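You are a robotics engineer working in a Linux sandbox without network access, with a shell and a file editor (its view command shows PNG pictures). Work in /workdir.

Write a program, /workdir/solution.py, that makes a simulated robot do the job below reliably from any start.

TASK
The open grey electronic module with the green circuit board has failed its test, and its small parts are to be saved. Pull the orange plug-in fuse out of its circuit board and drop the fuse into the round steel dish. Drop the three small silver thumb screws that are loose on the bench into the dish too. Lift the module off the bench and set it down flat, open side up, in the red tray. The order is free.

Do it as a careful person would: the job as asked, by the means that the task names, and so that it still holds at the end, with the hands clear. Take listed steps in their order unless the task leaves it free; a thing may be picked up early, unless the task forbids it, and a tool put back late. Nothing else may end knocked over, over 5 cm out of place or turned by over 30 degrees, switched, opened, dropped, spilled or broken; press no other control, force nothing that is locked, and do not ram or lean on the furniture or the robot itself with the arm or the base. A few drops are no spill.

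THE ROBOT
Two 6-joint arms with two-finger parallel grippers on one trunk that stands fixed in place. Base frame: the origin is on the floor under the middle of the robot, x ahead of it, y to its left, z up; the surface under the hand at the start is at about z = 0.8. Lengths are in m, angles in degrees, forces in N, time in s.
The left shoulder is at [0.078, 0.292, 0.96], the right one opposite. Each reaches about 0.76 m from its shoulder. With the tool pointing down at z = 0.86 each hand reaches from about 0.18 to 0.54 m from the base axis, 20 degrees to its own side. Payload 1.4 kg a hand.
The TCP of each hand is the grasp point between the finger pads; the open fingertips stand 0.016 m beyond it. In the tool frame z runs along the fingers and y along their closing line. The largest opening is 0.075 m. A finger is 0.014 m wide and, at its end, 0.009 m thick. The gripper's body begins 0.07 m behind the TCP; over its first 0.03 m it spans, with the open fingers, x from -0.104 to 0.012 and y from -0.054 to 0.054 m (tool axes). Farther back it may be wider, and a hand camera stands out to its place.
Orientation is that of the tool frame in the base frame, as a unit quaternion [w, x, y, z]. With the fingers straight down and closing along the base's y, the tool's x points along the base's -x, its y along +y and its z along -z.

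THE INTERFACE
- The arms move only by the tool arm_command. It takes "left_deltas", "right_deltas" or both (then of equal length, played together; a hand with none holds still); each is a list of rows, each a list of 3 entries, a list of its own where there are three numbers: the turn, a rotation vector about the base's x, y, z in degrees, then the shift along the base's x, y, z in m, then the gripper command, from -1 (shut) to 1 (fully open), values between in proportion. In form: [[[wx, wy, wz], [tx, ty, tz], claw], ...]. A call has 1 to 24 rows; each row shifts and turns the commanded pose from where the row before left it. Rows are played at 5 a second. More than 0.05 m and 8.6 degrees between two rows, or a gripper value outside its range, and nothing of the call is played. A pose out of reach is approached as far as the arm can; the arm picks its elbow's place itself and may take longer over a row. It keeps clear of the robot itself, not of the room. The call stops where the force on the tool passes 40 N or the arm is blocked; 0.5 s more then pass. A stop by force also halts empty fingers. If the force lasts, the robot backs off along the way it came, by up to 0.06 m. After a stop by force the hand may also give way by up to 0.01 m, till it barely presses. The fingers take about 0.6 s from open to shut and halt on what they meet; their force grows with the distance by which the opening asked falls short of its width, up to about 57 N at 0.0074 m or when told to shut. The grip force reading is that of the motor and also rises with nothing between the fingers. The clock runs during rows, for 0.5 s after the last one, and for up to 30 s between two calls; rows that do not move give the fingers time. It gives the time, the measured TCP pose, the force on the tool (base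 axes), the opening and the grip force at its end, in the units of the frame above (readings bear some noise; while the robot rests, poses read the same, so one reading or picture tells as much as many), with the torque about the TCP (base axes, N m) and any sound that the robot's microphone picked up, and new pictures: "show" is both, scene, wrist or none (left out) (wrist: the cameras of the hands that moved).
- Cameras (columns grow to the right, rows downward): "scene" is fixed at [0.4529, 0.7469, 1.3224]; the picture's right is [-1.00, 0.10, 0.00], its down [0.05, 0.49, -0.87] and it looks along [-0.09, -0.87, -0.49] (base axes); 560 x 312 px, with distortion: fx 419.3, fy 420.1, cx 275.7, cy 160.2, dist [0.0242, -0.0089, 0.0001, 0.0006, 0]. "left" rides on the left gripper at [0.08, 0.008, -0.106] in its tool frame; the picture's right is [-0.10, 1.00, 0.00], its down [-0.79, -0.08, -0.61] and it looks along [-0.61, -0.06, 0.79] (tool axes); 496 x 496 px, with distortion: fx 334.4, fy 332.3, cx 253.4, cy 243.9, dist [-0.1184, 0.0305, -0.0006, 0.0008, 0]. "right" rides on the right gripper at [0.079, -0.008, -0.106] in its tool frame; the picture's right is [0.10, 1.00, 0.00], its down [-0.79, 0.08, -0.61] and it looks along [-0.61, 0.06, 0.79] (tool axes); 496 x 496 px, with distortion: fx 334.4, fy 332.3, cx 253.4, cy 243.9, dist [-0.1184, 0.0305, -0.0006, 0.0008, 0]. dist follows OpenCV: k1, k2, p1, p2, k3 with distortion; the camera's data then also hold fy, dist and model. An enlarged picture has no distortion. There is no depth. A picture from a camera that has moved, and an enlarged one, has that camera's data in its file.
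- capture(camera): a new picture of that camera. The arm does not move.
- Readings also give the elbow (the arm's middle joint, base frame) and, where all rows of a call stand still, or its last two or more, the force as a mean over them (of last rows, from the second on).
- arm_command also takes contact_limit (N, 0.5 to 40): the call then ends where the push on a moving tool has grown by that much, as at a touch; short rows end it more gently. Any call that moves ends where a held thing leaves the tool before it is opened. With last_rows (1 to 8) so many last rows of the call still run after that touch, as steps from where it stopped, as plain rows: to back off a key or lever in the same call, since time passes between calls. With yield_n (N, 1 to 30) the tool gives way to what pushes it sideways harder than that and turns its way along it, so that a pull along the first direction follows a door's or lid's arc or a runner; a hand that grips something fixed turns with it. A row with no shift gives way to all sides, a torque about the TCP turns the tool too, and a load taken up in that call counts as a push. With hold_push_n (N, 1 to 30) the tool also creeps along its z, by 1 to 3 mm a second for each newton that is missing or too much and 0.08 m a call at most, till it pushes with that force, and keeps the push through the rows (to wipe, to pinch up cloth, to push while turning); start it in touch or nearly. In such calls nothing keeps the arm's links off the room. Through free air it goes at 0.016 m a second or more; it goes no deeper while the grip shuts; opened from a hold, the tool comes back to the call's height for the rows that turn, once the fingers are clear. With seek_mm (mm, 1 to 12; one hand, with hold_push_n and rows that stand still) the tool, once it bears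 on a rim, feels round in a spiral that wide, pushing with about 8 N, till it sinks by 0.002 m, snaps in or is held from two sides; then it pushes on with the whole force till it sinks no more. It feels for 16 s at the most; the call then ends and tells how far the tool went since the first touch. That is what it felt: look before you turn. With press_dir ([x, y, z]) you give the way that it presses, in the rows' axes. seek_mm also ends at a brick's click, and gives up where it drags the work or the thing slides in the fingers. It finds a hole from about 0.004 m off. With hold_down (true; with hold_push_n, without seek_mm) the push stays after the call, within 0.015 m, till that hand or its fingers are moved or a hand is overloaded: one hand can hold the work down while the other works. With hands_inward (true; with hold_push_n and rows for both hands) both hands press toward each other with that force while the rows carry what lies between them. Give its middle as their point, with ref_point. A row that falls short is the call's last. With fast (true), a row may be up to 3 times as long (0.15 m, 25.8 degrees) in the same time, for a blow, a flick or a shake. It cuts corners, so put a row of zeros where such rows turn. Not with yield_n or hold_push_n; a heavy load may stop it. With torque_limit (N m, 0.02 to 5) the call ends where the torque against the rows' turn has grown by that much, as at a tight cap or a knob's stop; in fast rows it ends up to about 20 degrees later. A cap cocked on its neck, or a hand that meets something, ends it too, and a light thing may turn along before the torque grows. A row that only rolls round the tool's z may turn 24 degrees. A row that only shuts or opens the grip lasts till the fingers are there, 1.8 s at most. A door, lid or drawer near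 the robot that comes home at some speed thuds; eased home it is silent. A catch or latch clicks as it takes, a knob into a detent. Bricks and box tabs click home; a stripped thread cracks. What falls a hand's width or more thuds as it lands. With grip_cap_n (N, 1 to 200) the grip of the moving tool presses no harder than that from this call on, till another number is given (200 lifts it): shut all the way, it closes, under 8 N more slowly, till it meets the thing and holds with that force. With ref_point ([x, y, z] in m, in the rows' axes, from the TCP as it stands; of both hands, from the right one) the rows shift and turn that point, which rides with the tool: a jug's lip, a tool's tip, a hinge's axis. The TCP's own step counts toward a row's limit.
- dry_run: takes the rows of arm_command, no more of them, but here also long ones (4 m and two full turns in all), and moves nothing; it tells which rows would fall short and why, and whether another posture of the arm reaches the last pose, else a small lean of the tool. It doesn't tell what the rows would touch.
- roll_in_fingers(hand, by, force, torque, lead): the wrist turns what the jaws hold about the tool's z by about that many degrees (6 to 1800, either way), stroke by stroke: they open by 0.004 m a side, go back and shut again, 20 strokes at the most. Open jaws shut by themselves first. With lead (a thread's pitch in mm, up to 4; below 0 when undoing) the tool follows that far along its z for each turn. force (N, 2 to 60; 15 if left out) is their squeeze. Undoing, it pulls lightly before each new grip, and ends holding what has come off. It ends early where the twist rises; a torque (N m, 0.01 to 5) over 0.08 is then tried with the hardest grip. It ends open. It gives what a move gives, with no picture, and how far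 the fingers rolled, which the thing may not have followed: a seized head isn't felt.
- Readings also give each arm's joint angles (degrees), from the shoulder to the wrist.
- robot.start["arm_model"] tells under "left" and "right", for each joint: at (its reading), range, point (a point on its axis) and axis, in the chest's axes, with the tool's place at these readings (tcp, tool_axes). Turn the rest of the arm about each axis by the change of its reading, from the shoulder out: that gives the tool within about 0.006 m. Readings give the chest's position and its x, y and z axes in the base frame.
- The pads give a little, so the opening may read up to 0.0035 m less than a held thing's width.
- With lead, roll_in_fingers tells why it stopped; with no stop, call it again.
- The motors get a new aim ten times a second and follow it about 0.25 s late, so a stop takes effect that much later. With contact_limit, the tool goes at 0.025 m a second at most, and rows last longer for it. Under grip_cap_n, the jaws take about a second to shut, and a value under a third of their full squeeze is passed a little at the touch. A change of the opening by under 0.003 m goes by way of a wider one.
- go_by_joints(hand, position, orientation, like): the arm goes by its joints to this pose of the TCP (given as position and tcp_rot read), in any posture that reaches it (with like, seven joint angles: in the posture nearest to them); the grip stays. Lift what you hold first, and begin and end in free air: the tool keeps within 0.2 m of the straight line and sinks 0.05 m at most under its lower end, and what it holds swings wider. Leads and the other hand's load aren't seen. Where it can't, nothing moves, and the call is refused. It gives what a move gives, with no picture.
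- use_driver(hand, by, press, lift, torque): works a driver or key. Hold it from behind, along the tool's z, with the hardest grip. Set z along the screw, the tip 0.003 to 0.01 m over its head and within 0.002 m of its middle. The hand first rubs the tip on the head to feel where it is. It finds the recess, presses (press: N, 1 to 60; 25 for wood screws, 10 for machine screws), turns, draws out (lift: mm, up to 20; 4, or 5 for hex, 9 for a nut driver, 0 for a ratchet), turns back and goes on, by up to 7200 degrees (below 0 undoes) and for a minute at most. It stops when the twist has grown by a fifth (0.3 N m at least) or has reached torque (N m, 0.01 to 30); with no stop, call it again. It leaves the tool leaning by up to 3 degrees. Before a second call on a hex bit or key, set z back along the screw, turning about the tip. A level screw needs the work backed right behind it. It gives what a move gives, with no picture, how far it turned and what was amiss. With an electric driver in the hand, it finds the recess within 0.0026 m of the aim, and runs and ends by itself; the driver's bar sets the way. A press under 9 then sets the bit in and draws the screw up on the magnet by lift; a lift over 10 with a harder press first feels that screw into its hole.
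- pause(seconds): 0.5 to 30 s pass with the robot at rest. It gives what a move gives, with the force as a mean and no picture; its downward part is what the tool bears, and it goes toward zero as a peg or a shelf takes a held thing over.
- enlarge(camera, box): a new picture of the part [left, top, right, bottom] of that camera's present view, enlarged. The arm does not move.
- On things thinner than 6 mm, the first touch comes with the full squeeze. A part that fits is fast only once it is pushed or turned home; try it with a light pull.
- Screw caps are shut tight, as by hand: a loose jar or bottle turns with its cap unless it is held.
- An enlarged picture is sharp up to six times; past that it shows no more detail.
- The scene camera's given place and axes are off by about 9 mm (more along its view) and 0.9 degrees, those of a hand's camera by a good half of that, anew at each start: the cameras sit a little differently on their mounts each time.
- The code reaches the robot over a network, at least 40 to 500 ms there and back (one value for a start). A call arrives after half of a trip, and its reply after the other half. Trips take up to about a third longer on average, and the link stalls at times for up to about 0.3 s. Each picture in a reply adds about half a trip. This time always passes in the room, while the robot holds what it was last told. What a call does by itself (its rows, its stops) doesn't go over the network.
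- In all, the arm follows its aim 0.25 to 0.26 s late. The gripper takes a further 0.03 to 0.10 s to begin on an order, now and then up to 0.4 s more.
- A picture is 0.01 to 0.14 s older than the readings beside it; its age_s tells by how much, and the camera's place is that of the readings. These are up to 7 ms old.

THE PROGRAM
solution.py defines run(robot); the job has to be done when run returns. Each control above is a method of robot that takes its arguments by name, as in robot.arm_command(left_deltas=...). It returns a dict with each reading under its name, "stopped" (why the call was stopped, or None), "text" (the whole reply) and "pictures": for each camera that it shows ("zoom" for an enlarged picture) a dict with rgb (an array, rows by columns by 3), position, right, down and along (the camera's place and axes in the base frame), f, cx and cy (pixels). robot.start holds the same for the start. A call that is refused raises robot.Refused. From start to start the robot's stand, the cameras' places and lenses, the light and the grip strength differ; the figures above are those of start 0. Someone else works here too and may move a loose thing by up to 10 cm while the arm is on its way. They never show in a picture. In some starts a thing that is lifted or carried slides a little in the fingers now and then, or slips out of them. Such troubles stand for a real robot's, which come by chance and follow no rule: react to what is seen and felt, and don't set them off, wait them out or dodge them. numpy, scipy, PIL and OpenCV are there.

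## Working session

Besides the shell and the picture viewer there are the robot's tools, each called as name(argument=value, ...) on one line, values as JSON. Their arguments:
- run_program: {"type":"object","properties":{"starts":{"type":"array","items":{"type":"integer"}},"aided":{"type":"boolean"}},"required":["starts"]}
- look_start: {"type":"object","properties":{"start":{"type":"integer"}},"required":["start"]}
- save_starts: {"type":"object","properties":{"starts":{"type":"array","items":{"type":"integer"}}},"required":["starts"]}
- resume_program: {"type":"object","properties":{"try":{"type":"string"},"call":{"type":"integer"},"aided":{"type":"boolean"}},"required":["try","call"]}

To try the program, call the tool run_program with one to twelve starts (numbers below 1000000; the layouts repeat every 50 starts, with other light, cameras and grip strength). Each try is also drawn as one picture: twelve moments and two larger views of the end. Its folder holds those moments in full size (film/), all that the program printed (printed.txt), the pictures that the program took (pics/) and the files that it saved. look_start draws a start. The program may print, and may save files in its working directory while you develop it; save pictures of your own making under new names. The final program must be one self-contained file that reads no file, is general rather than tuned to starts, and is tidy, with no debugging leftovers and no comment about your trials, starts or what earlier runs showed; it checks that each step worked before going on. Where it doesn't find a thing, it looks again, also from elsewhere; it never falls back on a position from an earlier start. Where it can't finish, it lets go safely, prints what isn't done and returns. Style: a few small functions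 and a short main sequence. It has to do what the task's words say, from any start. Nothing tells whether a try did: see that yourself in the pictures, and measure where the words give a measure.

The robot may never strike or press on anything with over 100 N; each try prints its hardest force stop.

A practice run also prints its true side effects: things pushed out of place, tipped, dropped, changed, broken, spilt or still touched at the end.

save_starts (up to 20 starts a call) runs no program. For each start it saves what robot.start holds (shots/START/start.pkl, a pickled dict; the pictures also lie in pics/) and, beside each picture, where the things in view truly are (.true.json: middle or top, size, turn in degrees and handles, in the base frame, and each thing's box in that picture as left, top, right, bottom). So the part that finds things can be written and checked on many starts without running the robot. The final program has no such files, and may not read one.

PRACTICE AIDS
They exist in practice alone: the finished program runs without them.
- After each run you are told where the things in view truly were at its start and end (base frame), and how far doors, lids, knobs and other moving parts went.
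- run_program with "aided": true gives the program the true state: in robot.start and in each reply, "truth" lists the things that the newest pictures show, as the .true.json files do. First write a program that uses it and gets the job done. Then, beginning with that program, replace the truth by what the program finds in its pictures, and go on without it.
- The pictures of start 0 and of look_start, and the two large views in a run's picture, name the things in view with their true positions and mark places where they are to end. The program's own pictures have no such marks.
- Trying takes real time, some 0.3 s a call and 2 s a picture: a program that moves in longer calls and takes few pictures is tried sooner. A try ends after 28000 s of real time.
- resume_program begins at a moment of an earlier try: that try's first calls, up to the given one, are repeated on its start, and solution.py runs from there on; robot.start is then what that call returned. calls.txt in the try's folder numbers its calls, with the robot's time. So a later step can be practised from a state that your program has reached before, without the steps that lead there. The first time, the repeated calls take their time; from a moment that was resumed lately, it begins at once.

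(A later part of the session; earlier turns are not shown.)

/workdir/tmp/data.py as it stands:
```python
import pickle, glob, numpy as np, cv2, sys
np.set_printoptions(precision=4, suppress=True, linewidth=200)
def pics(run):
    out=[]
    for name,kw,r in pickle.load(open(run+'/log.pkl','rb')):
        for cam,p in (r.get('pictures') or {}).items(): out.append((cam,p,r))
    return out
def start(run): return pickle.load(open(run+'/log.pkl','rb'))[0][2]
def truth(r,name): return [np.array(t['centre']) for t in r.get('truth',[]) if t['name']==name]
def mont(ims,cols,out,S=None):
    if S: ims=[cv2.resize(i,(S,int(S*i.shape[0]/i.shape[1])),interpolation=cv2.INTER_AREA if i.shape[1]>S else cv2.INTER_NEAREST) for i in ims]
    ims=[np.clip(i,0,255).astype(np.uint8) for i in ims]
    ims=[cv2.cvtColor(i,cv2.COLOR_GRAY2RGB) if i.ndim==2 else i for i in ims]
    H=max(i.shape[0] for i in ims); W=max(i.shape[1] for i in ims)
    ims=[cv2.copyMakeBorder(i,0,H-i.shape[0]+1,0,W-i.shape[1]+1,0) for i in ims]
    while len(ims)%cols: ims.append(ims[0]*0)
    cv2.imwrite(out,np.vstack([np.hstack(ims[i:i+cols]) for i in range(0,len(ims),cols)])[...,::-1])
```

```bash
cd /workdir && cat src/b_hand.py && cat dev/rec.py
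```

```text
class Setback(Exception):
    """A step did not work out and has to be begun afresh."""


def require(condition, trouble):
    if not condition:
        raise Setback(trouble)


def found(thing, name):
    require(thing is not None, f"{name} is not to be seen")
    return thing


class Hand:
    """One arm with its gripper and camera. Poses are the readings, put right by what the camera has shown."""

    def __init__(self, robot, side, readings):
        self.robot, self.side, self.readings = robot, side, readings
        self.model = robot.start["arm_model"][side]
        self.shoulder = np.array(self.model["point"][0])
        self.twist, self.rise, self.mount = np.eye(3), 0.0, np.zeros(3)
        self.claw, self.taken_at, self.heard, self.strain, self.levelled = 1.0, None, "", np.zeros((2, 3)), False
        self.first_view, self.first_pose = View(robot.start["pictures"][side]), self.pose
        self.brightest = self.first_view.rgb.max(2)

    def read(self, name):
        return np.array(self.readings[f"{self.side}_{name}"])

    def frames(self):
        """The tool's axes as read, and as they would be without the last joint's roll."""
        axes = Rotation.from_quat(self.read("tcp_rot"), scalar_first=True).as_matrix()
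        roll = self.read("joint angles")[-1] * np.dot(self.model["axis"][-1], self.model["tool_axes"][2])
        return axes, axes @ turn([0, 0, -roll])

    @property
    def pose(self):
        axes, unrolled = self.frames()
        swing = (unrolled - tool_axes(0, 0)) @ (self.twist - np.eye(3)) @ [0, 0, WRIST_LENGTH]
        return Pose(self.read("position") + swing + UP * self.rise, unrolled @ self.twist @ unrolled.T @ axes)

    def view(self, picture):
        given, (pos, axes) = camera_pose(picture), self.pose
        fix = axes @ self.frames()[0].T
        return View(picture, Pose(pos + fix @ (given.pos - self.read("position")) + axes @ self.mount, fix @ given.axes))

    def look(self):
        view = self.view(self.robot.capture(camera=self.side)["pictures"][self.side])
        if not self.levelled:
            self.brightest = np.maximum(self.brightest, view.rgb.max(2))
        return view

    def zoom(self, view, point, half):
        """An enlarged picture of what the present view shows within half of a point."""
        pixel, span = view.project(point), half * view.focal / np.linalg.norm(point - view.pos)
        require(view.shows(pixel), "the thing to look at is out of view")
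        box = np.clip([pixel - span, pixel + span], 0, np.array(view.grey.shape[::-1]) - 1)
        return self.view(self.robot.enlarge(camera=self.side, box=box.round().astype(int).ravel().tolist())["pictures"]["zoom"])

    def find_mount(self):
        """The open fingertips, dark in every picture so far, tell where the camera really sits."""
        view = self.first_view
        tips = np.array([self.first_pose.at(0.0045, way * (OPENING / 2 + 0.0016), 0.016) for way in (-1, 1)])
        rays = view.rays([find_fingertip(self.brightest, guess) for guess in view.project(tips)])
        across = np.eye(3) - rays[:, :, None] * rays[:, None, :]
        pos = np.linalg.solve(across.sum(0), np.einsum("kij,kj->i", across, tips))
        note('   mount', self.side, (pos - view.pos) @ self.first_pose.axes * 1000, np.linalg.norm(across[0] @ (tips[0] - pos)) * 1000)
        if np.linalg.norm(across[0] @ (tips[0] - pos)) < 0.002 and np.linalg.norm(pos - view.pos) < 0.025:
            self.mount = (pos - view.pos) @ self.first_pose.axes

    def level(self, module):
        """The module, flat on the bench, tells how the hand's tilt and height differ from the readings."""
        seen, unrolled = self.pose.local(module.pos), self.frames()[1]
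        self.twist = unrolled.T @ upright(module.axes) @ unrolled @ self.twist
        self.rise += BENCH + MODULE_HEIGHT - self.pose.at(*seen)[2]
        self.levelled = True
        note('   level', self.side, turn_between(np.eye(3), self.twist), self.rise)

    def step(self, shift=np.zeros(3), spin=np.zeros(3), pace=0.03):
        """Shift and turn the commanded pose, and let the arm settle."""
        count = int(np.clip(np.ceil(max(np.linalg.norm(shift) / pace, np.linalg.norm(spin) / 7)), 1, 22))
        rows = [[(spin / count).tolist(), (shift / count).tolist(), self.claw]] * count + [[[0] * 3, [0] * 3, self.claw]] * 2
        reply = self.robot.arm_command(**{f"{self.side}_deltas": rows})
        self.readings.update(reply)
        self.heard += reply.get("heard") or ""
        if reply["stopped"]:
            self.strain[:] = 0
            raise Setback(f"the {self.side} arm {reply['stopped']}")

    def move(self, pos, axes=None, within=0.012, pace=0.03, slack=0.012):
        """Go to a pose and make up for what the soft joints leave, but never by so much as to shove or press."""
        axes = self.pose.axes if axes is None else axes
        self.step(pos - self.pose.pos, turn_between(self.pose.axes, axes), pace)
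        idle = np.zeros(3)
        for _ in range(6):
            miss = pos - self.pose.pos
            if np.linalg.norm(miss) < within or max(-idle[2], np.linalg.norm(idle[:2])) > 0.024:
                break
            self.step(miss, turn_between(self.pose.axes, axes), pace)
            idle += pos - self.pose.pos
        if np.linalg.norm(pos - self.pose.pos) > within and idle[2] < -0.012:
            self.step(-0.7 * idle, pace=pace)
        require(np.linalg.norm(pos - self.pose.pos) < within + slack, f"the {self.side} hand did not get to its place")

    def travel(self, pos, axes, within=0.012, pace=0.03, slack=0.012):
        """Go to a pose by a way that leads over the things on the bench."""
        if flat_gap(pos, self.pose.pos) > 0.025:
            self.lift_clear(pace)
            if pos[2] < CLEAR_HEIGHT:
                self.move(np.r_[pos[:2], CLEAR_HEIGHT], axes, pace=pace)
        self.move(pos, axes, within, pace, slack)

    def lift_clear(self, pace=0.03):
        if self.pose.pos[2] < CLEAR_HEIGHT - 0.012:
            self.move(np.r_[self.pose.pos[:2], CLEAR_HEIGHT], pace=pace)

    def park(self):
        spot = np.array([0.28, 1.15 * self.shoulder[1], 1.0])
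        if np.linalg.norm(spot - self.pose.pos) > 0.04:
            self.travel(spot, tool_axes(0, 15), within=0.03)

    def bearing(self, point):
        return heading(point - self.shoulder)

    def lean_for(self, point):
        """How far the fingers have to swing forward to work at a point."""
        return np.interp(flat_gap(point, self.shoulder), [0.465, 0.655], [12, 54])

    def survey(self, point, yaw=None):
        """Look from high up, with a point in the part of the picture that the fingers leave free."""
        yaw = self.bearing(point) if yaw is None else yaw
        lean = np.interp(flat_gap(point, self.shoulder), [0.35, 0.78], [14, 38])
        axes, height = tool_axes(yaw, lean), 1.0 + 0.0022 * lean
        camera = axes @ self.first_pose.local(self.first_view.pos)
        ahead = (height + camera[2] - point[2]) * np.tan(np.radians([lean + 2, lean + 29])).mean()
        pos = point - camera - turn([0, 0, yaw]) @ [ahead, 0, 0]
        self.travel(np.r_[pos[:2], height], axes, within=0.03, slack=0.1)
        return self.look()

    def open(self, width):
        self.claw, self.taken_at = 2 * width / OPENING - 1, None
        self.step()

    def take(self, least, most, name):
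        self.claw, self.taken_at, self.heard = -1.0, self.pose, ""
        self.step()
        require(least < self.read("opening") < most, f"the fingers did not shut on {name}")

    def holds(self):
        return self.taken_at is not None and self.read("opening") > 0.0012

    def chain(self, angles):
        """How the tool is turned and shifted from the model's at these joint angles, and each joint's line."""
        rot, off, lines = np.eye(3), np.zeros(3), []
        for at, point, axis, angle in zip(self.model["at"], np.array(self.model["point"]), np.array(self.model["axis"]), angles):
            lines.append((rot @ point + off, rot @ axis))
            spin = turn(axis * (angle - at))
            off, rot = off + rot @ (point - spin @ point), rot @ spin
        return rot @ self.model["tcp"] + off, rot, lines

    def exert(self, force, lever=np.zeros(3)):
        """Strain the soft joints so that they exert a further force, without the tool wandering."""
        angles = self.read("joint angles")
        tcp, rot, lines = self.chain(angles)
        torques = np.array([np.cross(axis, tcp + lever - point) @ force for point, axis in lines])
        bent_tcp, bent_rot, _ = self.chain(angles + np.degrees(torques / JOINT_STIFFNESS))
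        strain = np.array([bent_tcp - tcp, turn_between(rot, bent_rot)])
        self.strain += strain
        self.step(*strain, pace=0.008)

    def relax(self):
        strain, self.strain = self.strain, np.zeros((2, 3))
        if strain.any():
            self.step(*-strain, pace=0.008)

# ---- dev only ----
import pickle as _pickle, traceback as _tb
np.set_printoptions(precision=4, suppress=True, linewidth=220)
_NOTES = open('notes.txt', 'w'); _LOG = []
def note(*a):
    print(*a, file=_NOTES); _NOTES.flush()
def _r(v, n=1): return np.round(np.array(v, float), n).tolist()
class _Rec:
    def __init__(s, robot): s._r = robot; s.start = robot.start; s.Refused = robot.Refused; _LOG.append(('start', {}, robot.start)); s.truth = robot.start.get('truth'); s.n = 0
    def __getattr__(s, name):
        f = getattr(s._r, name)
        def call(**kw):
            r = _fault(s, f, kw) if name == 'arm_command' else f(**kw)
            if name == 'arm_command': s.last = r
            _LOG.append((name, kw, r)); s.n += 1
            if r.get('truth'): s.truth = r['truth']
            line = f"  #{s.n} {name}"
            for h in ('left', 'right'):
                if h + '_deltas' in kw and name == 'arm_command':
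                    R = Rotation.from_quat(r[h + '_tcp_rot'], scalar_first=True).as_matrix()
                    line = f"  #{s.n} t={r['t']:.0f} {h[0].upper()} d={_r(np.sum([x[1] for x in kw[h+'_deltas']],0)*1000,0)} p={_r(np.array(r[h+'_position'])*1000)} rv={_r(turn_between(tool_axes(0,0),R))} F={r[h+'_wrist_force']} M={r[h+'_moment']} op={r[h+'_opening']*1000:.1f} gf={r[h+'_gripper_force']:.0f}"
            if name in ('capture', 'enlarge'): line += ' ' + kw['camera']
            r_ = r
            known = ('taken', 'stops so far', 'stopped', 'text', 't', 'truth', 'pictures', 'chest position', 'chest axes')
            extra = {k: v for k, v in r.items() if k not in known and not k.startswith(('left_', 'right_')) and 'joints allow' not in k}
            if r.get('stopped'): extra['stopped'] = r['stopped']
            note(line, str(extra)[:260] if extra else '')
            return r
        return call
import json as _json, os as _os
_FAULTS = dict(FAULTS_HERE)
def _fault(s, f, kw):
    (key, rows), = kw.items(); h = key.split('_')[0]
    if 'rng' not in s.__dict__:
        s.rng = np.random.default_rng(int(s.start['pictures']['left']['rgb'].sum()) + _FAULTS.get('seed', 0)); s.last = s.start
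        s.due = {k: [s.rng.uniform(*v[:2]) for _ in range(v[2])] for k, v in _FAULTS.items() if k != 'seed'}; s.gone = 0
    op = s.last[h + '_opening']
    if rows[0][2] > -1 or op < 0.002 or s.last[h + '_gripper_force'] < 20:
        if rows[0][2] > -1: s.gone = 0
        return f(**kw)
    kind = 'fuse' if op > 0.015 else 'screw' if op > 0.007 else 'module' if h == 'left' else 'screw'
    if not s.due.get(kind): return f(**kw)
    for k, row in enumerate(rows):
        s.gone += np.linalg.norm(row[1])
        if s.gone > s.due[kind][0]:
            s.due[kind].pop(0); still = [[0] * 3, [0] * 3]
            f(**{key: rows[:k + 1] + [still + [-1]]})
            f(**{key: [still + [2 * (op + 0.014) / OPENING - 1]] * 5}); r = f(**{key: [still + [-1]] * 3})
            note('FAULT', kind, round(s.gone, 3)); r['stopped'] = 'lost the ' + kind + ' (injected)'; s.gone = 0
            return r
    return f(**kw)
_run = run
_REC = []
def truth(name): return [(t['centre'], t['yaw'], t['tilt']) for t in (_REC[0].truth or []) if t['name'] == name]
def run(robot):
    _REC.append(_Rec(robot))
    try: _run(_REC[0])
    except Exception as e: note(_tb.format_exc()[-700:]); print("CRASH", repr(e)[:200])
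    finally: _pickle.dump(_LOG, open('log.pkl', 'wb'))
```

```bash
cd /workdir && cat src/c_job.py
```

```text
SEARCH_SPOTS = {
    "module": [(0.44, 0.17), (0.44, 0.03), (0.36, 0.26), (0.58, 0.15), (0.7, 0.07), (0.36, -0.05)],
    "dish": [(0.43, -0.04), (0.4, 0.08), (0.42, -0.16), (0.56, -0.04), (0.32, -0.04)],
    "tray": [(0.68, 0.07), (0.62, 0.2), (0.66, -0.06), (0.55, 0.07)],
}
AROUND_DISH = [(0.03, -0.13), (0.02, 0.11), (0.06, 0.22), (0.1, 0.01), (0.1, -0.01), (-0.04, -0.18), (0.12, -0.18)]


class Job:
    """The two hands, where things were last seen, and how far the work has got."""

    def __init__(self, robot):
        readings = dict(robot.start)
        self.left, self.right = self.hands = Hand(robot, "left", readings), Hand(robot, "right", readings)
        self.places, self.rims, self.tried = {}, {}, []
        self.fuse_out, self.screws_dropped = False, 0

    def use(self, side):
        """One hand, with the other out of its way."""
        hand, other = self.hands if side == "left" else self.hands[::-1]
        other.park()
        return hand

    def search(self, hand, name, finder, height, yaw=None):
        """Look where a thing was last seen and then all over the work area, until it is seen from a good place."""
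        known = [self.places[name]] if name in self.places else []
        for aim in known + [np.r_[spot, height] for spot in SEARCH_SPOTS[name]]:
            for _ in range(3):
                view = hand.survey(aim, yaw)
                place = finder(view)
                note('   search', hand.side, name, aim, place)
                if place is None:
                    break
                self.places[name] = np.r_[place[:2], height]
                if flat_gap(place, aim) < 0.04:
                    return view, self.places[name]
                aim = self.places[name]
        raise Setback(f"the {name} is not to be seen")

    def survey_dish(self, hand):
        view, dish = self.search(hand, "dish", find_dish, DISH_RIM)
        self.rims["dish"] = dish + CIRCLE * DISH_RADIUS
        return view, dish

    def survey_tray(self, hand):
        tray = find_tray(self.search(hand, "tray", lambda view: getattr(find_tray(view), "pos", None), TRAY_RIM + 0.025)[0])
        self.rims["tray"] = tray.at(0, 0, TRAY_RIM - TRAY_FLOOR) + SQUARE * np.r_[TRAY_HALF, 0] @ tray.axes.T
        return tray

    def survey_module(self, hand, least=3):
        view, near = self.search(hand, "module", find_board, BENCH + MODULE_HEIGHT, 0 if hand is self.left else None)
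        module = found(find_module(hand.zoom(view, near, 0.15), near, 0.08, least), "the module's rim")
        note('   module', hand.side, module.pos, turn_between(np.eye(3), module.axes), truth('electronic module'))
        return self.note_module(module)

    def note_module(self, module):
        self.places["module"] = np.r_[module.pos[:2], BENCH + MODULE_HEIGHT]
        self.rims["module"] = module.pos + SQUARE * np.r_[MODULE_HALF, 0] @ module.axes.T
        return module


def get_bearings(job):
    """Set each hand's readings right by its own fingertips and by the module."""
    for side in ("right", "left"):
        hand = job.use(side)
        if not hand.levelled:
            job.survey_dish(hand)
            job.survey_module(hand)
            hand.find_mount()
            hand.level(job.survey_module(hand, least=4))


def close_in(hand, module, goal, height, least=2, loose=False):
    """Go to a height over a pose that is given in the module's axes, and find the module anew from there."""
    hand.travel(module.at(*goal.pos) + UP * height, module.axes @ goal.axes, within=0.004 + height / 10)
    return found(track_module(hand.look(), module, least, loose), "the module")


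def module_stays(hand, module, within):
    seen = track_module(hand.look(), module, least=1)
    return seen is not None and np.linalg.norm(seen.pos - module.pos) < within


def hold_module_down(hand, module):
    """Lay the shut fingers across the rim beside the fuse and press lightly."""
    axes = tool_axes(60, 54, 90)
    goal = Pose(np.array([-0.032, 0.012 - SIDE_WALL, 0]) - 0.016 * axes[:, 2], axes)
    hand.open(OPENING)
    module = close_in(hand, module, Pose(goal.pos, tool_axes(60, 45, 90)), 0.075, loose=True)
    hand.open(0)
    module = close_in(hand, module, goal, 0.04)
    hand.move(module.at(*goal.pos) + UP * 0.005, within=0.005, pace=0.008)
    hand.exert(-UP * 6)
    off = module.local(hand.pose.pos) - goal.pos
    note('   hold', off * 1000, truth('electronic module'))
    require(abs(off).max() < 0.01 and off[2] > -0.006, "the holding hand missed the module's rim")


def pull_fuse(job, hand):
    """Take the fuse by its ends and pull ever harder until it comes out."""
    module = job.survey_module(hand)
    axes = tool_axes(0, hand.lean_for(module.pos))
    goal = Pose(FUSE_SEAT + UP * 0.0085 - axes @ [-0.004, 0, 0.004], axes)
    hand.open(0.033)
    for height, least in ((0.06, 2), (0.028, 1)):
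        module = close_in(hand, module, goal, height, least)
    fuse = find_fuse(hand.look(), module.at(*FUSE_SEAT)[2])
    job.fuse_out = fuse is None or flat_gap(fuse, module.at(*FUSE_SEAT)) > 0.008
    require(not job.fuse_out, "the fuse is not in its holder")
    note('   fuse', (module.local(fuse) - FUSE_SEAT) * 1000)
    hand.move(module.at(*goal.pos), within=0.0025, pace=0.01)
    hand.take(0.017, 0.025, "the fuse")
    start, axes = hand.pose
    for _ in range(10):
        if "pop" not in hand.heard and hand.pose.pos[2] < start[2] + 0.012:
            hand.exert(UP * 2)
    job.fuse_out = "pop" in hand.heard or (hand.pose.pos[2] > start[2] + 0.012 and module_stays(hand, module, 0.004))
    require(job.fuse_out, "the fuse does not come out")
    hand.strain[:] = 0
    hand.move(start + UP * 0.06, axes, pace=0.012)


def choose_axes(job, hand, part, width, shank=None):
    """The fingers' axes for a small part: clear of the walls around it and, as far as may be, closing across its shank."""
    rims = np.vstack(list(job.rims.values())) - part
    walls = np.vstack([rims, rims * [1, 1, 0]])
    freedom = np.interp(flat_gap(part, hand.shoulder), [0.42, 0.56], [90, 30])

    def axes(swing):
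        return tool_axes(hand.bearing(part) + swing, hand.lean_for(part))

    def cost(swing):
        x, y, z = abs(walls @ axes(swing)).T
        room = np.maximum(x - 0.008, y - width / 2 - 0.009 - 0.4 * z).min()
        askew = 0 if shank is None else abs((hand.bearing(part) + swing - heading(shank) + 90) % 180 - 90)
        return abs(swing) / 2 + max(askew - 15, 0) + 10000 * max(0.005 - room, 0)

    return axes(min(np.linspace(-freedom, freedom, 25), key=cost))


def look_at_fuse(hand, near):
    """The fuse's place, taken anew unless a wall hides part of it."""
    fuse = find_fuse(hand.look(), near[2], least=0.02)
    note('   loose fuse', near, fuse, truth('plug-in fuse'))
    require(fuse is None or flat_gap(fuse, near) < 0.03, "the fuse is no longer in its place")
    return near if fuse is None else fuse, None


def look_at_screw(hand, near):
    """The place of the screw's head and, if it lies, the way its shank points."""
    view = hand.look()
    screws = [screw for screw in find_screws(view) if flat_gap(screw, near) < 0.04]
    require(screws, "the screw is no longer in its place")
    near = min(screws, key=lambda screw: flat_gap(screw, near))
    head, shank = found(measure_screw(hand.zoom(view, near, 0.035), near), "the screw")
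    require(LYING - 0.012 < head[2] < HEAD_STANDING + 0.012, "what was taken for a screw is none")
    return head, shank if head[2] < (HEAD_STANDING + LYING) / 2 else None


def pick_part(job, hand, name, part):
    """Close in on a loose part, looking twice, and take it; the fingertips go down to the ground for one that lies."""
    look, width = (look_at_fuse, 0.04) if name == "fuse" else (look_at_screw, 0.032)
    shank = None
    hand.open(width)
    for height, within in ((0.09, 0.012), (0.04, 0.003)):
        axes = choose_axes(job, hand, part, width, shank)
        hand.travel(part - axes @ PAD_GRIP + UP * height, axes, within)
        part, shank = look(hand, part)
    hand.move(part - axes @ (PAD_GRIP if name == "screw" and shank is None else TIP_GRIP), axes, within=0.002, pace=0.01)
    note('   off', hand.pose.local(part) * 1000)
    hand.take(0.002, 0.032, f"the {name}")


def drop_in_dish(job, hand):
    """Carry what the hand holds to the dish, make sure that it is still there, and let go just over its floor."""
    for _ in range(4):
        aim = job.places["dish"]
        axes = tool_axes(hand.bearing(aim), max(hand.lean_for(aim), 18))
        hand.travel(aim + UP * 0.08 - unit((aim - hand.shoulder) * [1, 1, 0]) * 0.03, axes, pace=0.02)
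        dish = find_dish(hand.look())
        note('   dish', aim, dish, find_dish.score[:2])
        if dish is not None and flat_gap(dish, aim) < 0.03:
            hand.travel(dish + UP * 0.018, axes, within=0.009, pace=0.02)
            require(hand.holds(), "the part slipped out on the way")
            job.places["dish"] = dish
            hand.open(0.036)
            hand.lift_clear()
            return
        job.survey_dish(hand)
    raise Setback("the dish does not stay in its place")


def fuse_in_dish(view, dish):
    fuse = find_fuse(view, DISH_FLOOR + 0.006)
    return fuse is not None and flat_gap(fuse, dish) < DISH_RADIUS


def save_fuse(job):
    """Get the fuse from the module to the dish; one that has fallen beside the module is left to save_loose_parts."""
    left, right = job.hands
    if job.fuse_out:
        module = job.survey_module(left)
        fuse = find_fuse(left.look(), FUSE_ON_BOARD)
        if fuse is None or np.any(abs(module.local(fuse)[:2]) > MODULE_HALF):
            return
        pick_part(job, left, "fuse", fuse)
        left.lift_clear(pace=0.012)
        job.fuse_out = module_stays(left, module, 0.012)
        require(job.fuse_out, "the module comes up with the fuse")
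    else:
        hold_module_down(right, job.survey_module(right))
        pull_fuse(job, left)
        note('   after', truth('electronic module'), truth('plug-in fuse'))
        right.relax()
        right.step(UP * 0.02, pace=0.01)
        right.move(right.pose.at(0, 0, -0.05), pace=0.015)
        right.park()
    drop_in_dish(job, left)
    require(fuse_in_dish(*job.survey_dish(left)), "the fuse missed the dish")


def grip_module(hand, module, lean):
    """Take the module by its left wall, a little on the near side of the middle, and lift it; gives its pose."""
    goal = Pose(np.array([-0.018, SIDE_WALL, -0.014]), tool_axes(0, lean))
    hand.open(0.032)
    module = close_in(hand, module, Pose(goal.pos, tool_axes(0, max(hand.lean_for(module.pos), 30))), 0.075, loose=True)
    hand.move(module.at(*goal.pos) + UP * 0.04, module.axes @ goal.axes)
    hand.move(module.at(*goal.pos), within=0.004, pace=0.01)
    hand.take(0.0015, 0.008, "the module's wall")
    hand.exert(UP * MODULE_WEIGHT, module.pos - hand.pose.pos)
    return steer_module(hand, module, Pose(np.r_[module.pos[:2], BENCH + MODULE_HEIGHT + 0.07], upright(module.axes) @ module.axes), 0.01)


def steer_module(hand, module, goal, within=0.025):
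    """Move the hand so that the module in it goes from the pose it was seen in toward a goal; gives the pose reached."""
    before = hand.pose
    fix = goal.axes @ module.axes.T
    hand.move(goal.pos + fix @ (before.pos - module.pos), fix @ before.axes, within, pace=0.012, slack=0.02)
    note('   steered', truth('electronic module'))
    return Pose(hand.pose.at(*before.local(module.pos)), hand.pose.axes @ before.axes.T @ module.axes)


def watch_tray(hand, module):
    """The tray and the module over it as the free hand sees them; the latter is None where it is hidden."""
    view = hand.look()
    tray = found(find_tray(view), "the tray")
    close = hand.zoom(view, module.pos, 0.15)
    module = track_module(close, module, loose=True) or find_module(close, module.pos, 0.05, tilt=15)
    if module: note('   watch tray', tray.pos, turn_between(np.eye(3), tray.axes)[2].round(1), find_tray.size, 'module', tray.local(module.pos), turn_between(tray.axes, module.axes).round(1), truth('electronic module'))
    return tray, module


def lies_in(tray, module):
    off = abs(tray.local(module.pos) - UP * MODULE_HEIGHT)
    return np.all(off < [0.06, 0.055, 0.012]) and module.axes[2, 2] > np.cos(np.radians(5))


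def lower_into_tray(hand, watcher, tray, module):
    """Bring the module over the tray and, once it is seen well inside the rim, down to the floor."""
    heights = [0.07, 0.02]
    for _ in range(6):
        spot = np.clip(tray.local(module.pos)[:2], [0, -0.005], [0.02, 0.005])
        module = steer_module(hand, module, Pose(tray.at(*spot, MODULE_HEIGHT + heights[0]), tray.axes))
        tray, seen = watch_tray(watcher, module)
        module = seen or module
        if np.all(abs(tray.local(module.pos)[:2] - [0.009, 0]) < 0.024) and np.linalg.norm(turn_between(tray.axes, module.axes)) < 7:
            heights.pop(0)
            if not heights:
                hand.step(UP * (TRAY_FLOOR + MODULE_HEIGHT - module.pos[2] - 0.003), pace=0.005)
                return hand.relax()
    raise Setback("the module does not get over the tray")


def stow_module(job):
    left, right = job.hands
    module = job.survey_module(job.use("left"))
    tray = job.survey_tray(job.use("right"))
    if not lies_in(tray, module):
        module = grip_module(left, module, left.lean_for(tray.at(-0.018, SIDE_WALL, 0)))
        lower_into_tray(left, right, tray, module)
        note('   down', truth('electronic module'))
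        left.open(0.025)
        left.move(left.pose.pos + [-0.01, 0, 0.06], pace=0.015)
        left.park()
        tray, module = watch_tray(right, Pose(tray.at(0, 0, MODULE_HEIGHT), tray.axes))
        require(lies_in(tray, job.note_module(found(module, "the module"))), "the module does not lie flat in the tray")


def find_loose_part(job, lookouts):
    """Each hand looks on its own side of the dish; gives (hand, name, place) of a small part on the bench, or None."""
    dish = job.places["dish"]
    for x, y in lookouts:
        hand = job.use("left" if y > 0 else "right")
        view = hand.survey(dish + [x, y, -0.02])
        parts = [("screw", screw) for screw in find_screws(view)] + [("fuse", find_fuse(view, LYING))]
        parts = [(name, place) for name, place in parts if place is not None and DISH_RADIUS < flat_gap(place, dish) < 0.3
                 and (place - dish)[1] * np.sign(y) > -0.015 and flat_gap(place, job.places["module"]) > 0.13]
        note('   loose', x, y, [p[1] for p in parts])
        if parts:
            return hand, *min(parts, key=lambda part: flat_gap(part[1], hand.shoulder) + sum(flat_gap(part[1], old) < 0.02 for old in job.tried))
    return None


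def save_loose_parts(job):
    """Drop the screws in the dish, and the fuse too if it has fallen on the bench."""
    for _ in range(6):
        view, dish = job.survey_dish(job.use("right"))
        close = job.right.zoom(view, dish - UP * 0.02, 0.075)
        has_fuse, screws = fuse_in_dish(close, dish), count_screws(close, dish)
        note('   count', has_fuse, screws, sum(flat_gap(np.array(t[0]), dish) < 0.075 and t[0][2] > 0.816 for t in truth('lid thumb screw')))
        part = find_loose_part(job, AROUND_DISH[:1] if has_fuse and screws >= 3 else AROUND_DISH)
        if part is None:
            require(has_fuse, "the fuse is neither in the dish nor on the bench")
            return require(max(screws, job.screws_dropped) >= 3, "a screw is neither in the dish nor on the bench")
        hand, name, place = part
        job.tried.append(place)
        pick_part(job, hand, name, place)
        drop_in_dish(job, hand)
        job.screws_dropped += name == "screw"
    raise Setback("parts still lie on the bench")


def let_go(hand):
    """Put back what the hand still holds, and clear the bench."""
    for release in (
        lambda: hand.holds() and hand.travel(*hand.taken_at, pace=0.012),
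        hand.relax,
        lambda: hand.taken_at is not None and hand.open(0.032),
        hand.park,
    ):
        try:
            release()
        except Setback as trouble:
            print("letting go:", trouble)


def attempt(step, job, tries):
    for _ in range(tries):
        try:
            step(job)
            return True
        except (Setback, job.left.robot.Refused) as trouble:
            print(f"{step.__name__}: {trouble}"[:110]); note('SETBACK', trouble)
        finally:
            for hand in job.hands:
                let_go(hand)
    return False


def run(robot):
    job = Job(robot)
    for step in (get_bearings, save_fuse, stow_module, save_loose_parts):
        note('==', step.__name__)
        if not attempt(step, job, 5):
            print("not done:", step.__name__)
            if step is get_bearings:
                return
```

View /workdir/start0/pics/000_scene.png

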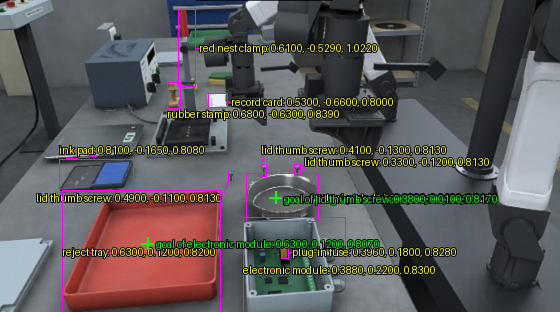

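```bash
cd /workdir && ls runs | tail -30 && cat tmp/s.sh tmp/n.sh tmp/sub.py tmp/pic.py tmp/moved.py && cat shots/0/pics/*right*.true.json | head -c 3000
```

```text
014_start14
014_start3
015_start11
015_start12
015_start15
015_start16
015_start17
015_start3
016_start15
016_start16
016_start18
016_start19
016_start20
016_start21
016_start22
016_start23
016_start24
016_start25
016_start26
016_start27
017_start20
017_start27
017_start28
017_start29
018_start30
018_start31
018_start32
018_start33
018_start34
018_start35
#!/bin/sh
# short notes: no moves
sed -E 's/np\.float64//g; s/array//g; s/ +/ /g; s/(\.[0-9]{3})[0-9]+/\1/g; s/\b0\././g' /workdir/runs/$1/notes.txt | grep -v -E '^ #|search|steered|mount|level' | cut -c1-${2:-150}
#!/bin/sh
# notes without the force columns
sed -E 's/ M=\[[^]]*\]//; s/np\.float64//g; s/array//g' /workdir/runs/$1/notes.txt | grep -v -E 'capture|enlarge' | sed -E "s/ +/ /g; s/ gf=[0-9]+//" | cut -c1-${2:-170}
def sub(path,pairs):
    s=open(path).read()
    for a,b in pairs:
        assert s.count(a)==1,(path,a,s.count(a))
        s=s.replace(a,b)
    open(path,'w').write(s)
def cut(path,a,b,new):
    s=open(path).read(); i=s.index(a); j=s.index(b,i); open(path,'w').write(s[:i]+new+s[j:])
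"""pic.py OUT COLS SIZE run:call ..."""
import sys; sys.path.insert(0,'tmp')
from data import *
ims=[];L={}
for a in sys.argv[4:]:
    run,k=a.split(':'); L.setdefault(run,pickle.load(open('runs/'+run+'/log.pkl','rb')))
    k=int(k)
    while not L[run][k][2].get('pictures'): k+=1
    ims.append(list(L[run][k][2]['pictures'].values())[0]['rgb'])
mont(ims,int(sys.argv[2]),sys.argv[1],int(sys.argv[3]))
import sys; sys.path.insert(0,'tmp')
from data import *
for run in sorted(sum([glob.glob('runs/'+a) for a in sys.argv[1:]],[])):
    log=pickle.load(open(run+'/log.pkl','rb')); last={}; out=[]
    for k,(name,kw,r) in enumerate(log):
        if r.get('stopped'): out.append(f"#{k} STOP {r['stopped'][:70]}")
        for t in r.get('truth') or []:
            n=t['name']; c=np.array(t['centre'])
            if 'screw' in n:
                seen=last.setdefault(n,[])
                if c[2]<0.816 and not any(np.linalg.norm(c-s)<0.002 for s in seen):
                    seen.append(c)
                    if len(seen)>3 or t['tilt']>10: out.append(f"#{k} screw {c} {t['tilt']}")
                continue
            if n in last and np.linalg.norm(c-last[n])>0.004 and abs(c[2]-last[n][2])<0.003 and c[2]<0.835: out.append(f"#{k} {n[-6:]} {((c-last[n])*1000).round()}")
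            last[n]=c
    print(run[5:],'; '.join(o for o in out if ' fuse' not in o))
{"time_s": 0.0, "things": [{"name": "electronic module", "centre": [0.388, 0.22, 0.83], "size": [0.18, 0.154, 0.06], "yaw": -90.0, "tilt": 0, "foot_top_z": [0.8, 0.86]}, {"name": "plug-in fuse", "centre": [0.396, 0.18, 0.828], "size": [0.022, 0.01, 0.029], "yaw": -90.0, "tilt": 0, "foot_top_z": [0.813, 0.842]}, {"name": "steel parts dish", "centre": [0.38, 0.01, 0.821], "size": [0.15, 0.146, 0.042], "yaw": -90.0, "tilt": 0, "foot_top_z": [0.8, 0.842]}, {"name": "lid thumb screw", "centre": [0.33, -0.12, 0.813], "size": [0.012, 0.012, 0.027], "yaw": -90.0, "tilt": 0, "foot_top_z": [0.8, 0.827]}, {"name": "lid thumb screw", "centre": [0.41, -0.13, 0.813], "size": [0.012, 0.012, 0.027], "yaw": -90.0, "tilt": 0, "foot_top_z": [0.8, 0.827], "box": [500, 195, 522, 225]}, {"name": "lid thumb screw", "centre": [0.49, -0.11, 0.813], "size": [0.012, 0.012, 0.027], "yaw": -90.0, "tilt": 0, "foot_top_z": [0.8, 0.827], "box": [471, 281, 500, 312]}, {"name": "reject tray", "centre": [0.63, 0.12, 0.82], "size": [0.27, 0.235, 0.04], "yaw": -90.0, "tilt": 0, "foot_top_z": [0.8, 0.84], "box": [480, 339, 520, 449]}, {"name": "left bench drawer", "centre": [0.37, -0.1, 0.675], "handles": [[0.175, -0.1, 0.7]], "moves": "slides", "axis": [-1.0, 0.0, 0.0], "now": 0.0, "shut_open": [0.0, 0.36]}, {"name": "red nest clamp", "centre": [0.61, -0.529, 1.022], "handles": [[0.61, -0.557, 1.081]], "moves": "turns", "axis": [1.0, 0.0, 0.0], "pivot": [0.61, -0.505, 0.92], "now": 95.0, "shut_open": [-2.0, 95.0]}, {"name": "record card", "centre": [0.53, -0.66, 0.8], "size": [0.127, 0.076, 0.0], "yaw": -87.0, "tilt": 0, "foot_top_z": [0.8, 0.8]}, {"name": "bench scale tare button", "centre": [0.772, -0.411, 0.819], "handles":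 [[0.772, -0.411, 0.821]], "moves": "slides", "axis": [0.0, 0.0, -1.0], "now": -0.0, "shut_open": [0.0, 0.002]}, {"name": "ink pad", "centre": [0.81, -0.165, 0.808], "size": [0.11, 0.144, 0.016], "yaw": -90.0, "tilt": 0, "foot_top_z": [0.8, 0.816], "box": [283, 424, 359, 455]}, {"name": "rubber stamp", "centre": [0.68, -0.63, 0.839], "size": [0.062, 0.032, 0.078], "yaw": -90.0, "tilt": 0, "foot_top_z": [0.8, 0.878]}]}
```

```bash
cd /workdir && for s in 30 31 32 33 34 35; do echo "--- $s"; cat runs/018_start$s/printed.txt | head -12; sh tmp/s.sh 018_start$s 130 | grep -E 'FAULT|SETBACK|==|loose fuse|count' | head -40; done
```

```text
--- 30
save_fuse: the left arm lost the fuse (injected)
save_fuse: the left hand did not get to its place
save_fuse: the left arm stopped in row 3 (left hand): the force on the tool passed its limit at 40 N (the read
stow_module: the left arm lost the module (injected)
save_loose_parts: the right arm lost the screw (injected)
save_loose_parts: the right arm lost the screw (injected)
save_loose_parts: the fingers did not shut on the screw
save_loose_parts: the right arm stopped in row 4 (right hand): the held thing left the tool; the commanded pos
save_loose_parts: a screw is neither in the dish nor on the bench
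not done: save_loose_parts
== get_bearings
== save_fuse
FAULT fuse .098
SETBACK the left arm lost the fuse (injected)
 loose fuse [.439 .095 .818 ] [.438 .095 .818 ] [([.431, .098, .821], 53.0, 90)]
 loose fuse [.438 .095 .818 ] [.439 .093 .818 ] [([.431, .098, .821], 53.0, 90)]
SETBACK the left hand did not get to its place
 loose fuse [.439 .095 .818 ] [.438 .095 .818 ] [([.431, .098, .821], 23.0, 90)]
 loose fuse [.438 .095 .818 ] [.439 .094 .818 ] [([.431, .098, .821], 23.0, 90)]
SETBACK the left arm stopped in row 3 (left hand): the force on the tool passed its limit at 40 N (the readings are from after the
 loose fuse [.442 .095 .818 ] [.441 .096 .818 ] [([.433, .099, .821], 24.0, 90)]
 loose fuse [.441 .096 .818 ] [.442 .095 .818 ] [([.433, .099, .821], 24.0, 90)]
== stow_module
FAULT module .165
SETBACK the left arm lost the module (injected)
== save_loose_parts
 count True 0 0
FAULT screw .147
SETBACK the right arm lost the screw (injected)
 count True 0 0
FAULT screw .215
SETBACK the right arm lost the screw (injected)
 count True 0 0
SETBACK the fingers did not shut on the screw
 count True 0 0
 count True 1 1
 count True 2 2
SETBACK the right arm stopped in row 4 (right hand): the held thing left the tool; the commanded pose is now the measured one
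 count True 2 2
SETBACK a screw is neither in the dish nor on the bench
--- 31
save_fuse: the left arm lost the fuse (injected)
save_fuse: the left hand did not get to its place
save_fuse: the left hand did not get to its place
save_fuse: the left hand did not get to its place
save_fuse: the left hand did not get to its place
not done: save_fuse
stow_module: the left arm lost the module (injected)
save_loose_parts: the right arm lost the screw (injected)
save_loose_parts: the right arm lost the screw (injected)
save_loose_parts: the fuse is neither in the dish nor on the bench
save_loose_parts: the fuse is neither in the dish nor on the bench
save_loose_parts: the fuse is neither in the dish nor on the bench
== get_bearings
== save_fuse
FAULT fuse .06
SETBACK the left arm lost the fuse (injected)
 loose fuse [.483 .177 .818 ] [.480 .177 .818 ] [([.474, .182, .824], -90.0, 180)]
 loose fuse [.480 .177 .818 ] [.481 .178 .818 ] [([.474, .182, .824], -90.0, 180)]
SETBACK the left hand did not get to its place
 loose fuse [.483 .177 .818 ] [.480 .177 .818 ] [([.474, .182, .824], -90.0, 180)]
 loose fuse [.480 .177 .818 ] [.481 .177 .818 ] [([.474, .182, .824], -90.0, 180)]
SETBACK the left hand did not get to its place
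 loose fuse [.508 .172 .818 ] [.504 .173 .818 ] [([.498, .177, .824], -88.0, 180)]
 loose fuse [.504 .173 .818 ] [.505 .172 .818 ] [([.498, .177, .824], -88.0, 180)]
SETBACK the left hand did not get to its place
 loose fuse [.533 .170 .818 ] [.531 .173 .818 ] [([.522, .175, .824], -95.0, 180)]
 loose fuse [.531 .173 .818 ] [.531 .172 .818 ] [([.522, .175, .824], -95.0, 180)]
SETBACK the left hand did not get to its place
== stow_module
FAULT module .27
SETBACK the left arm lost the module (injected)
== save_loose_parts
 count False 0 0
FAULT screw .188
SETBACK the right arm lost the screw (injected)
 count False 1 1
FAULT screw .22
SETBACK the right arm lost the screw (injected)
 count False 2 2
 count False 3 3
SETBACK the fuse is neither in the dish nor on the bench
 count False 3 3
SETBACK the fuse is neither in the dish nor on the bench
 count False 3 3
SETBACK the fuse is neither in the dish nor on the bench
--- 32
save_fuse: the left arm lost the fuse (injected)
save_fuse: the left hand did not get to its place
save_fuse: the left hand did not get to its place
save_fuse: the module comes up with the fuse
save_fuse: the fingers did not shut on the fuse
not done: save_fuse
stow_module: the left arm stopped in row 8 (left hand): the held thing left the tool; the commanded pose is no
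stow_module: the left arm lost the module (injected)
save_loose_parts: the right arm lost the screw (injected)
save_loose_parts: the right arm lost the screw (injected)
save_loose_parts: the fuse is neither in the dish nor on the bench
save_loose_parts: the fuse is neither in the dish nor on the bench
== get_bearings
== save_fuse
FAULT fuse .055
SETBACK the left arm lost the fuse (injected)
 loose fuse [.524 .121 .818 ] [.521 .119 .818 ] [([.517, .124, .818], -90.0, 57)]
 loose fuse [.521 .119 .818 ] [.523 .114 .818 ] [([.517, .124, .818], -90.0, 57)]
SETBACK the left hand did not get to its place
 loose fuse [.539 .111 .818 ] [.537 .108 .818 ] [([.531, .114, .818], -88.0, 57)]
 loose fuse [.537 .108 .818 ] [.538 .103 .818 ] [([.531, .114, .818], -88.0, 57)]
SETBACK the left hand did not get to its place
 loose fuse [.552 .101 .818 ] [.552 .099 .818 ] [([.544, .105, .818], -85.0, 57)]
 loose fuse [.552 .099 .818 ] [.553 .096 .818 ] [([.544, .105, .818], -85.0, 57)]
SETBACK the module comes up with the fuse
SETBACK the fingers did not shut on the fuse
== stow_module
SETBACK the left arm stopped in row 8 (left hand): the held thing left the tool; the commanded pose is now the measured one
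FAULT module .327
SETBACK the left arm lost the module (injected)
== save_loose_parts
 count False 0 0
FAULT screw .185
SETBACK the right arm lost the screw (injected)
 count False 1 1
FAULT screw .232
SETBACK the right arm lost the screw (injected)
 count False 2 2
 count False 3 3
SETBACK the fuse is neither in the dish nor on the bench
 count False 3 3
SETBACK the fuse is neither in the dish nor on the bench
 count False 3 3
SETBACK the fuse is neither in the dish nor on the bench
--- 33
save_fuse: the left arm lost the fuse (injected)
save_fuse: the left hand did not get to its place
save_fuse: the left hand did not get to its place
save_fuse: the left hand did not get to its place
save_fuse: the left hand did not get to its place
not done: save_fuse
stow_module: the left arm lost the module (injected)
stow_module: the module is not to be seen
stow_module: the module's rim is not to be seen
stow_module: the module's rim is not to be seen
stow_module: the module's rim is not to be seen
not done: stow_module
== get_bearings
== save_fuse
FAULT fuse .12
SETBACK the left arm lost the fuse (injected)
 loose fuse [.385 .105 .818 ] [.373 .104 .818 ] [([.373, .106, .819], -99.0, 107)]
 loose fuse [.373 .104 .818 ] [.377 .095 .818 ] [([.371, .102, .819], -99.0, 107)]
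SETBACK the left hand did not get to its place
 loose fuse [.395 .078 .818 ] [.383 .077 .818 ] [([.382, .079, .818], -106.0, 104)]
SETBACK the left hand did not get to its place
 loose fuse [.396 .078 .818 ] [.383 .078 .818 ] [([.382, .079, .818], -106.0, 104)]
 loose fuse [.383 .078 .818 ] [.383 .076 .818 ] [([.382, .079, .818], -106.0, 104)]
SETBACK the left hand did not get to its place
 loose fuse [.401 .067 .818 ] [.389 .067 .818 ] [([.387, .069, .818], -107.0, 104)]
 loose fuse [.389 .067 .818 ] [.388 .066 .818 ] [([.387, .069, .818], -107.0, 104)]
SETBACK the left hand did not get to its place
== stow_module
FAULT module .21
SETBACK the left arm lost the module (injected)
SETBACK the module is not to be seen
SETBACK the module's rim is not to be seen
SETBACK the module's rim is not to be seen
SETBACK the module's rim is not to be seen
== save_loose_parts
 count False 0 0
FAULT screw .222
SETBACK the right arm lost the screw (injected)
 count False 1 1
FAULT screw .215
SETBACK the right arm lost the screw (injected)
 count False 2 2
 count False 3 3
SETBACK the fuse is neither in the dish nor on the bench
 count False 3 3
SETBACK the fuse is neither in the dish nor on the bench
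 count False 3 3
SETBACK the fuse is neither in the dish nor on the bench
--- 34
save_fuse: the fuse is not in its holder
save_fuse: the left hand did not get to its place
save_fuse: the left hand did not get to its place
save_fuse: the left hand did not get to its place
save_fuse: the left hand did not get to its place
not done: save_fuse
stow_module: the left arm lost the module (injected)
save_loose_parts: the right arm lost the screw (injected)
save_loose_parts: the right arm lost the screw (injected)
save_loose_parts: the fuse is neither in the dish nor on the bench
save_loose_parts: the fuse is neither in the dish nor on the bench
save_loose_parts: the fuse is neither in the dish nor on the bench
== get_bearings
== save_fuse
SETBACK the fuse is not in its holder
 loose fuse [.464 .124 .818] [.46 .122 .818 ] [([.446, .13, .828], -90.0, 0)]
 loose fuse [.46 .122 .818 ] [.460 .119 .818 ] [([.446, .13, .828], -90.0, 0)]
SETBACK the left hand did not get to its place
 loose fuse [.464 .122 .818 ] [.460 .123 .818 ] [([.446, .129, .828], -90.0, 0)]
 loose fuse [.460 .123 .818 ] [.463 .119 .818 ] [([.446, .129, .828], -90.0, 0)]
SETBACK the left hand did not get to its place
 loose fuse [.464 .122 .818 ] [.461 .122 .818 ] [([.446, .129, .828], -90.0, 0)]
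 loose fuse [.461 .122 .818 ] [.464 .120 .818 ] [([.446, .129, .828], -90.0, 0)]
SETBACK the left hand did not get to its place
 loose fuse [.464 .122 .818 ] [.459 .121 .818 ] [([.446, .129, .828], -90.0, 0)]
 loose fuse [.459 .121 .818 ] [.463 .119 .818 ] [([.446, .129, .828], -90.0, 0)]
SETBACK the left hand did not get to its place
== stow_module
FAULT module .333
SETBACK the left arm lost the module (injected)
== save_loose_parts
 count False 0 0
FAULT screw .206
SETBACK the right arm lost the screw (injected)
 count False 1 1
FAULT screw .202
SETBACK the right arm lost the screw (injected)
 count False 2 2
 count False 3 3
SETBACK the fuse is neither in the dish nor on the bench
 count False 3 3
SETBACK the fuse is neither in the dish nor on the bench
 count False 3 3
SETBACK the fuse is neither in the dish nor on the bench
--- 35
save_fuse: the left arm lost the fuse (injected)
save_fuse: the left hand did not get to its place
save_fuse: the left hand did not get to its place
save_fuse: the left hand did not get to its place
save_fuse: the left hand did not get to its place
not done: save_fuse
stow_module: the left arm lost the module (injected)
save_loose_parts: the right arm lost the screw (injected)
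save_loose_parts: the right arm lost the screw (injected)
save_loose_parts: the fingers did not shut on the screw
save_loose_parts: the fuse is neither in the dish nor on the bench
save_loose_parts: the fuse is neither in the dish nor on the bench
== get_bearings
== save_fuse
FAULT fuse .089
SETBACK the left arm lost the fuse (injected)
 loose fuse [.427 .154 .818 ] [.426 .151 .818 ] [([.419, .159, .822], -124.0, 126)]
SETBACK the left hand did not get to its place
 loose fuse [.428 .153 .818 ] [.426 .149 .818 ] [([.42, .159, .822], -123.0, 125)]
SETBACK the left hand did not get to its place
 loose fuse [.429 .152 .818 ] [.427 .149 .818 ] [([.42, .158, .822], -122.0, 123)]
SETBACK the left hand did not get to its place
 loose fuse [.429 .152 .818 ] [.427 .148 .818 ] [([.421, .157, .821], -120.0, 122)]
SETBACK the left hand did not get to its place
== stow_module
FAULT module .313
SETBACK the left arm lost the module (injected)
== save_loose_parts
 count False 0 0
FAULT screw .182
SETBACK the right arm lost the screw (injected)
 count False 1 1
FAULT screw .158
SETBACK the right arm lost the screw (injected)
 count False 1 1
SETBACK the fingers did not shut on the screw
 count False 1 1
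 count False 2 2
 count False 3 3
SETBACK the fuse is neither in the dish nor on the bench
 count False 3 3
SETBACK the fuse is neither in the dish nor on the bench
```

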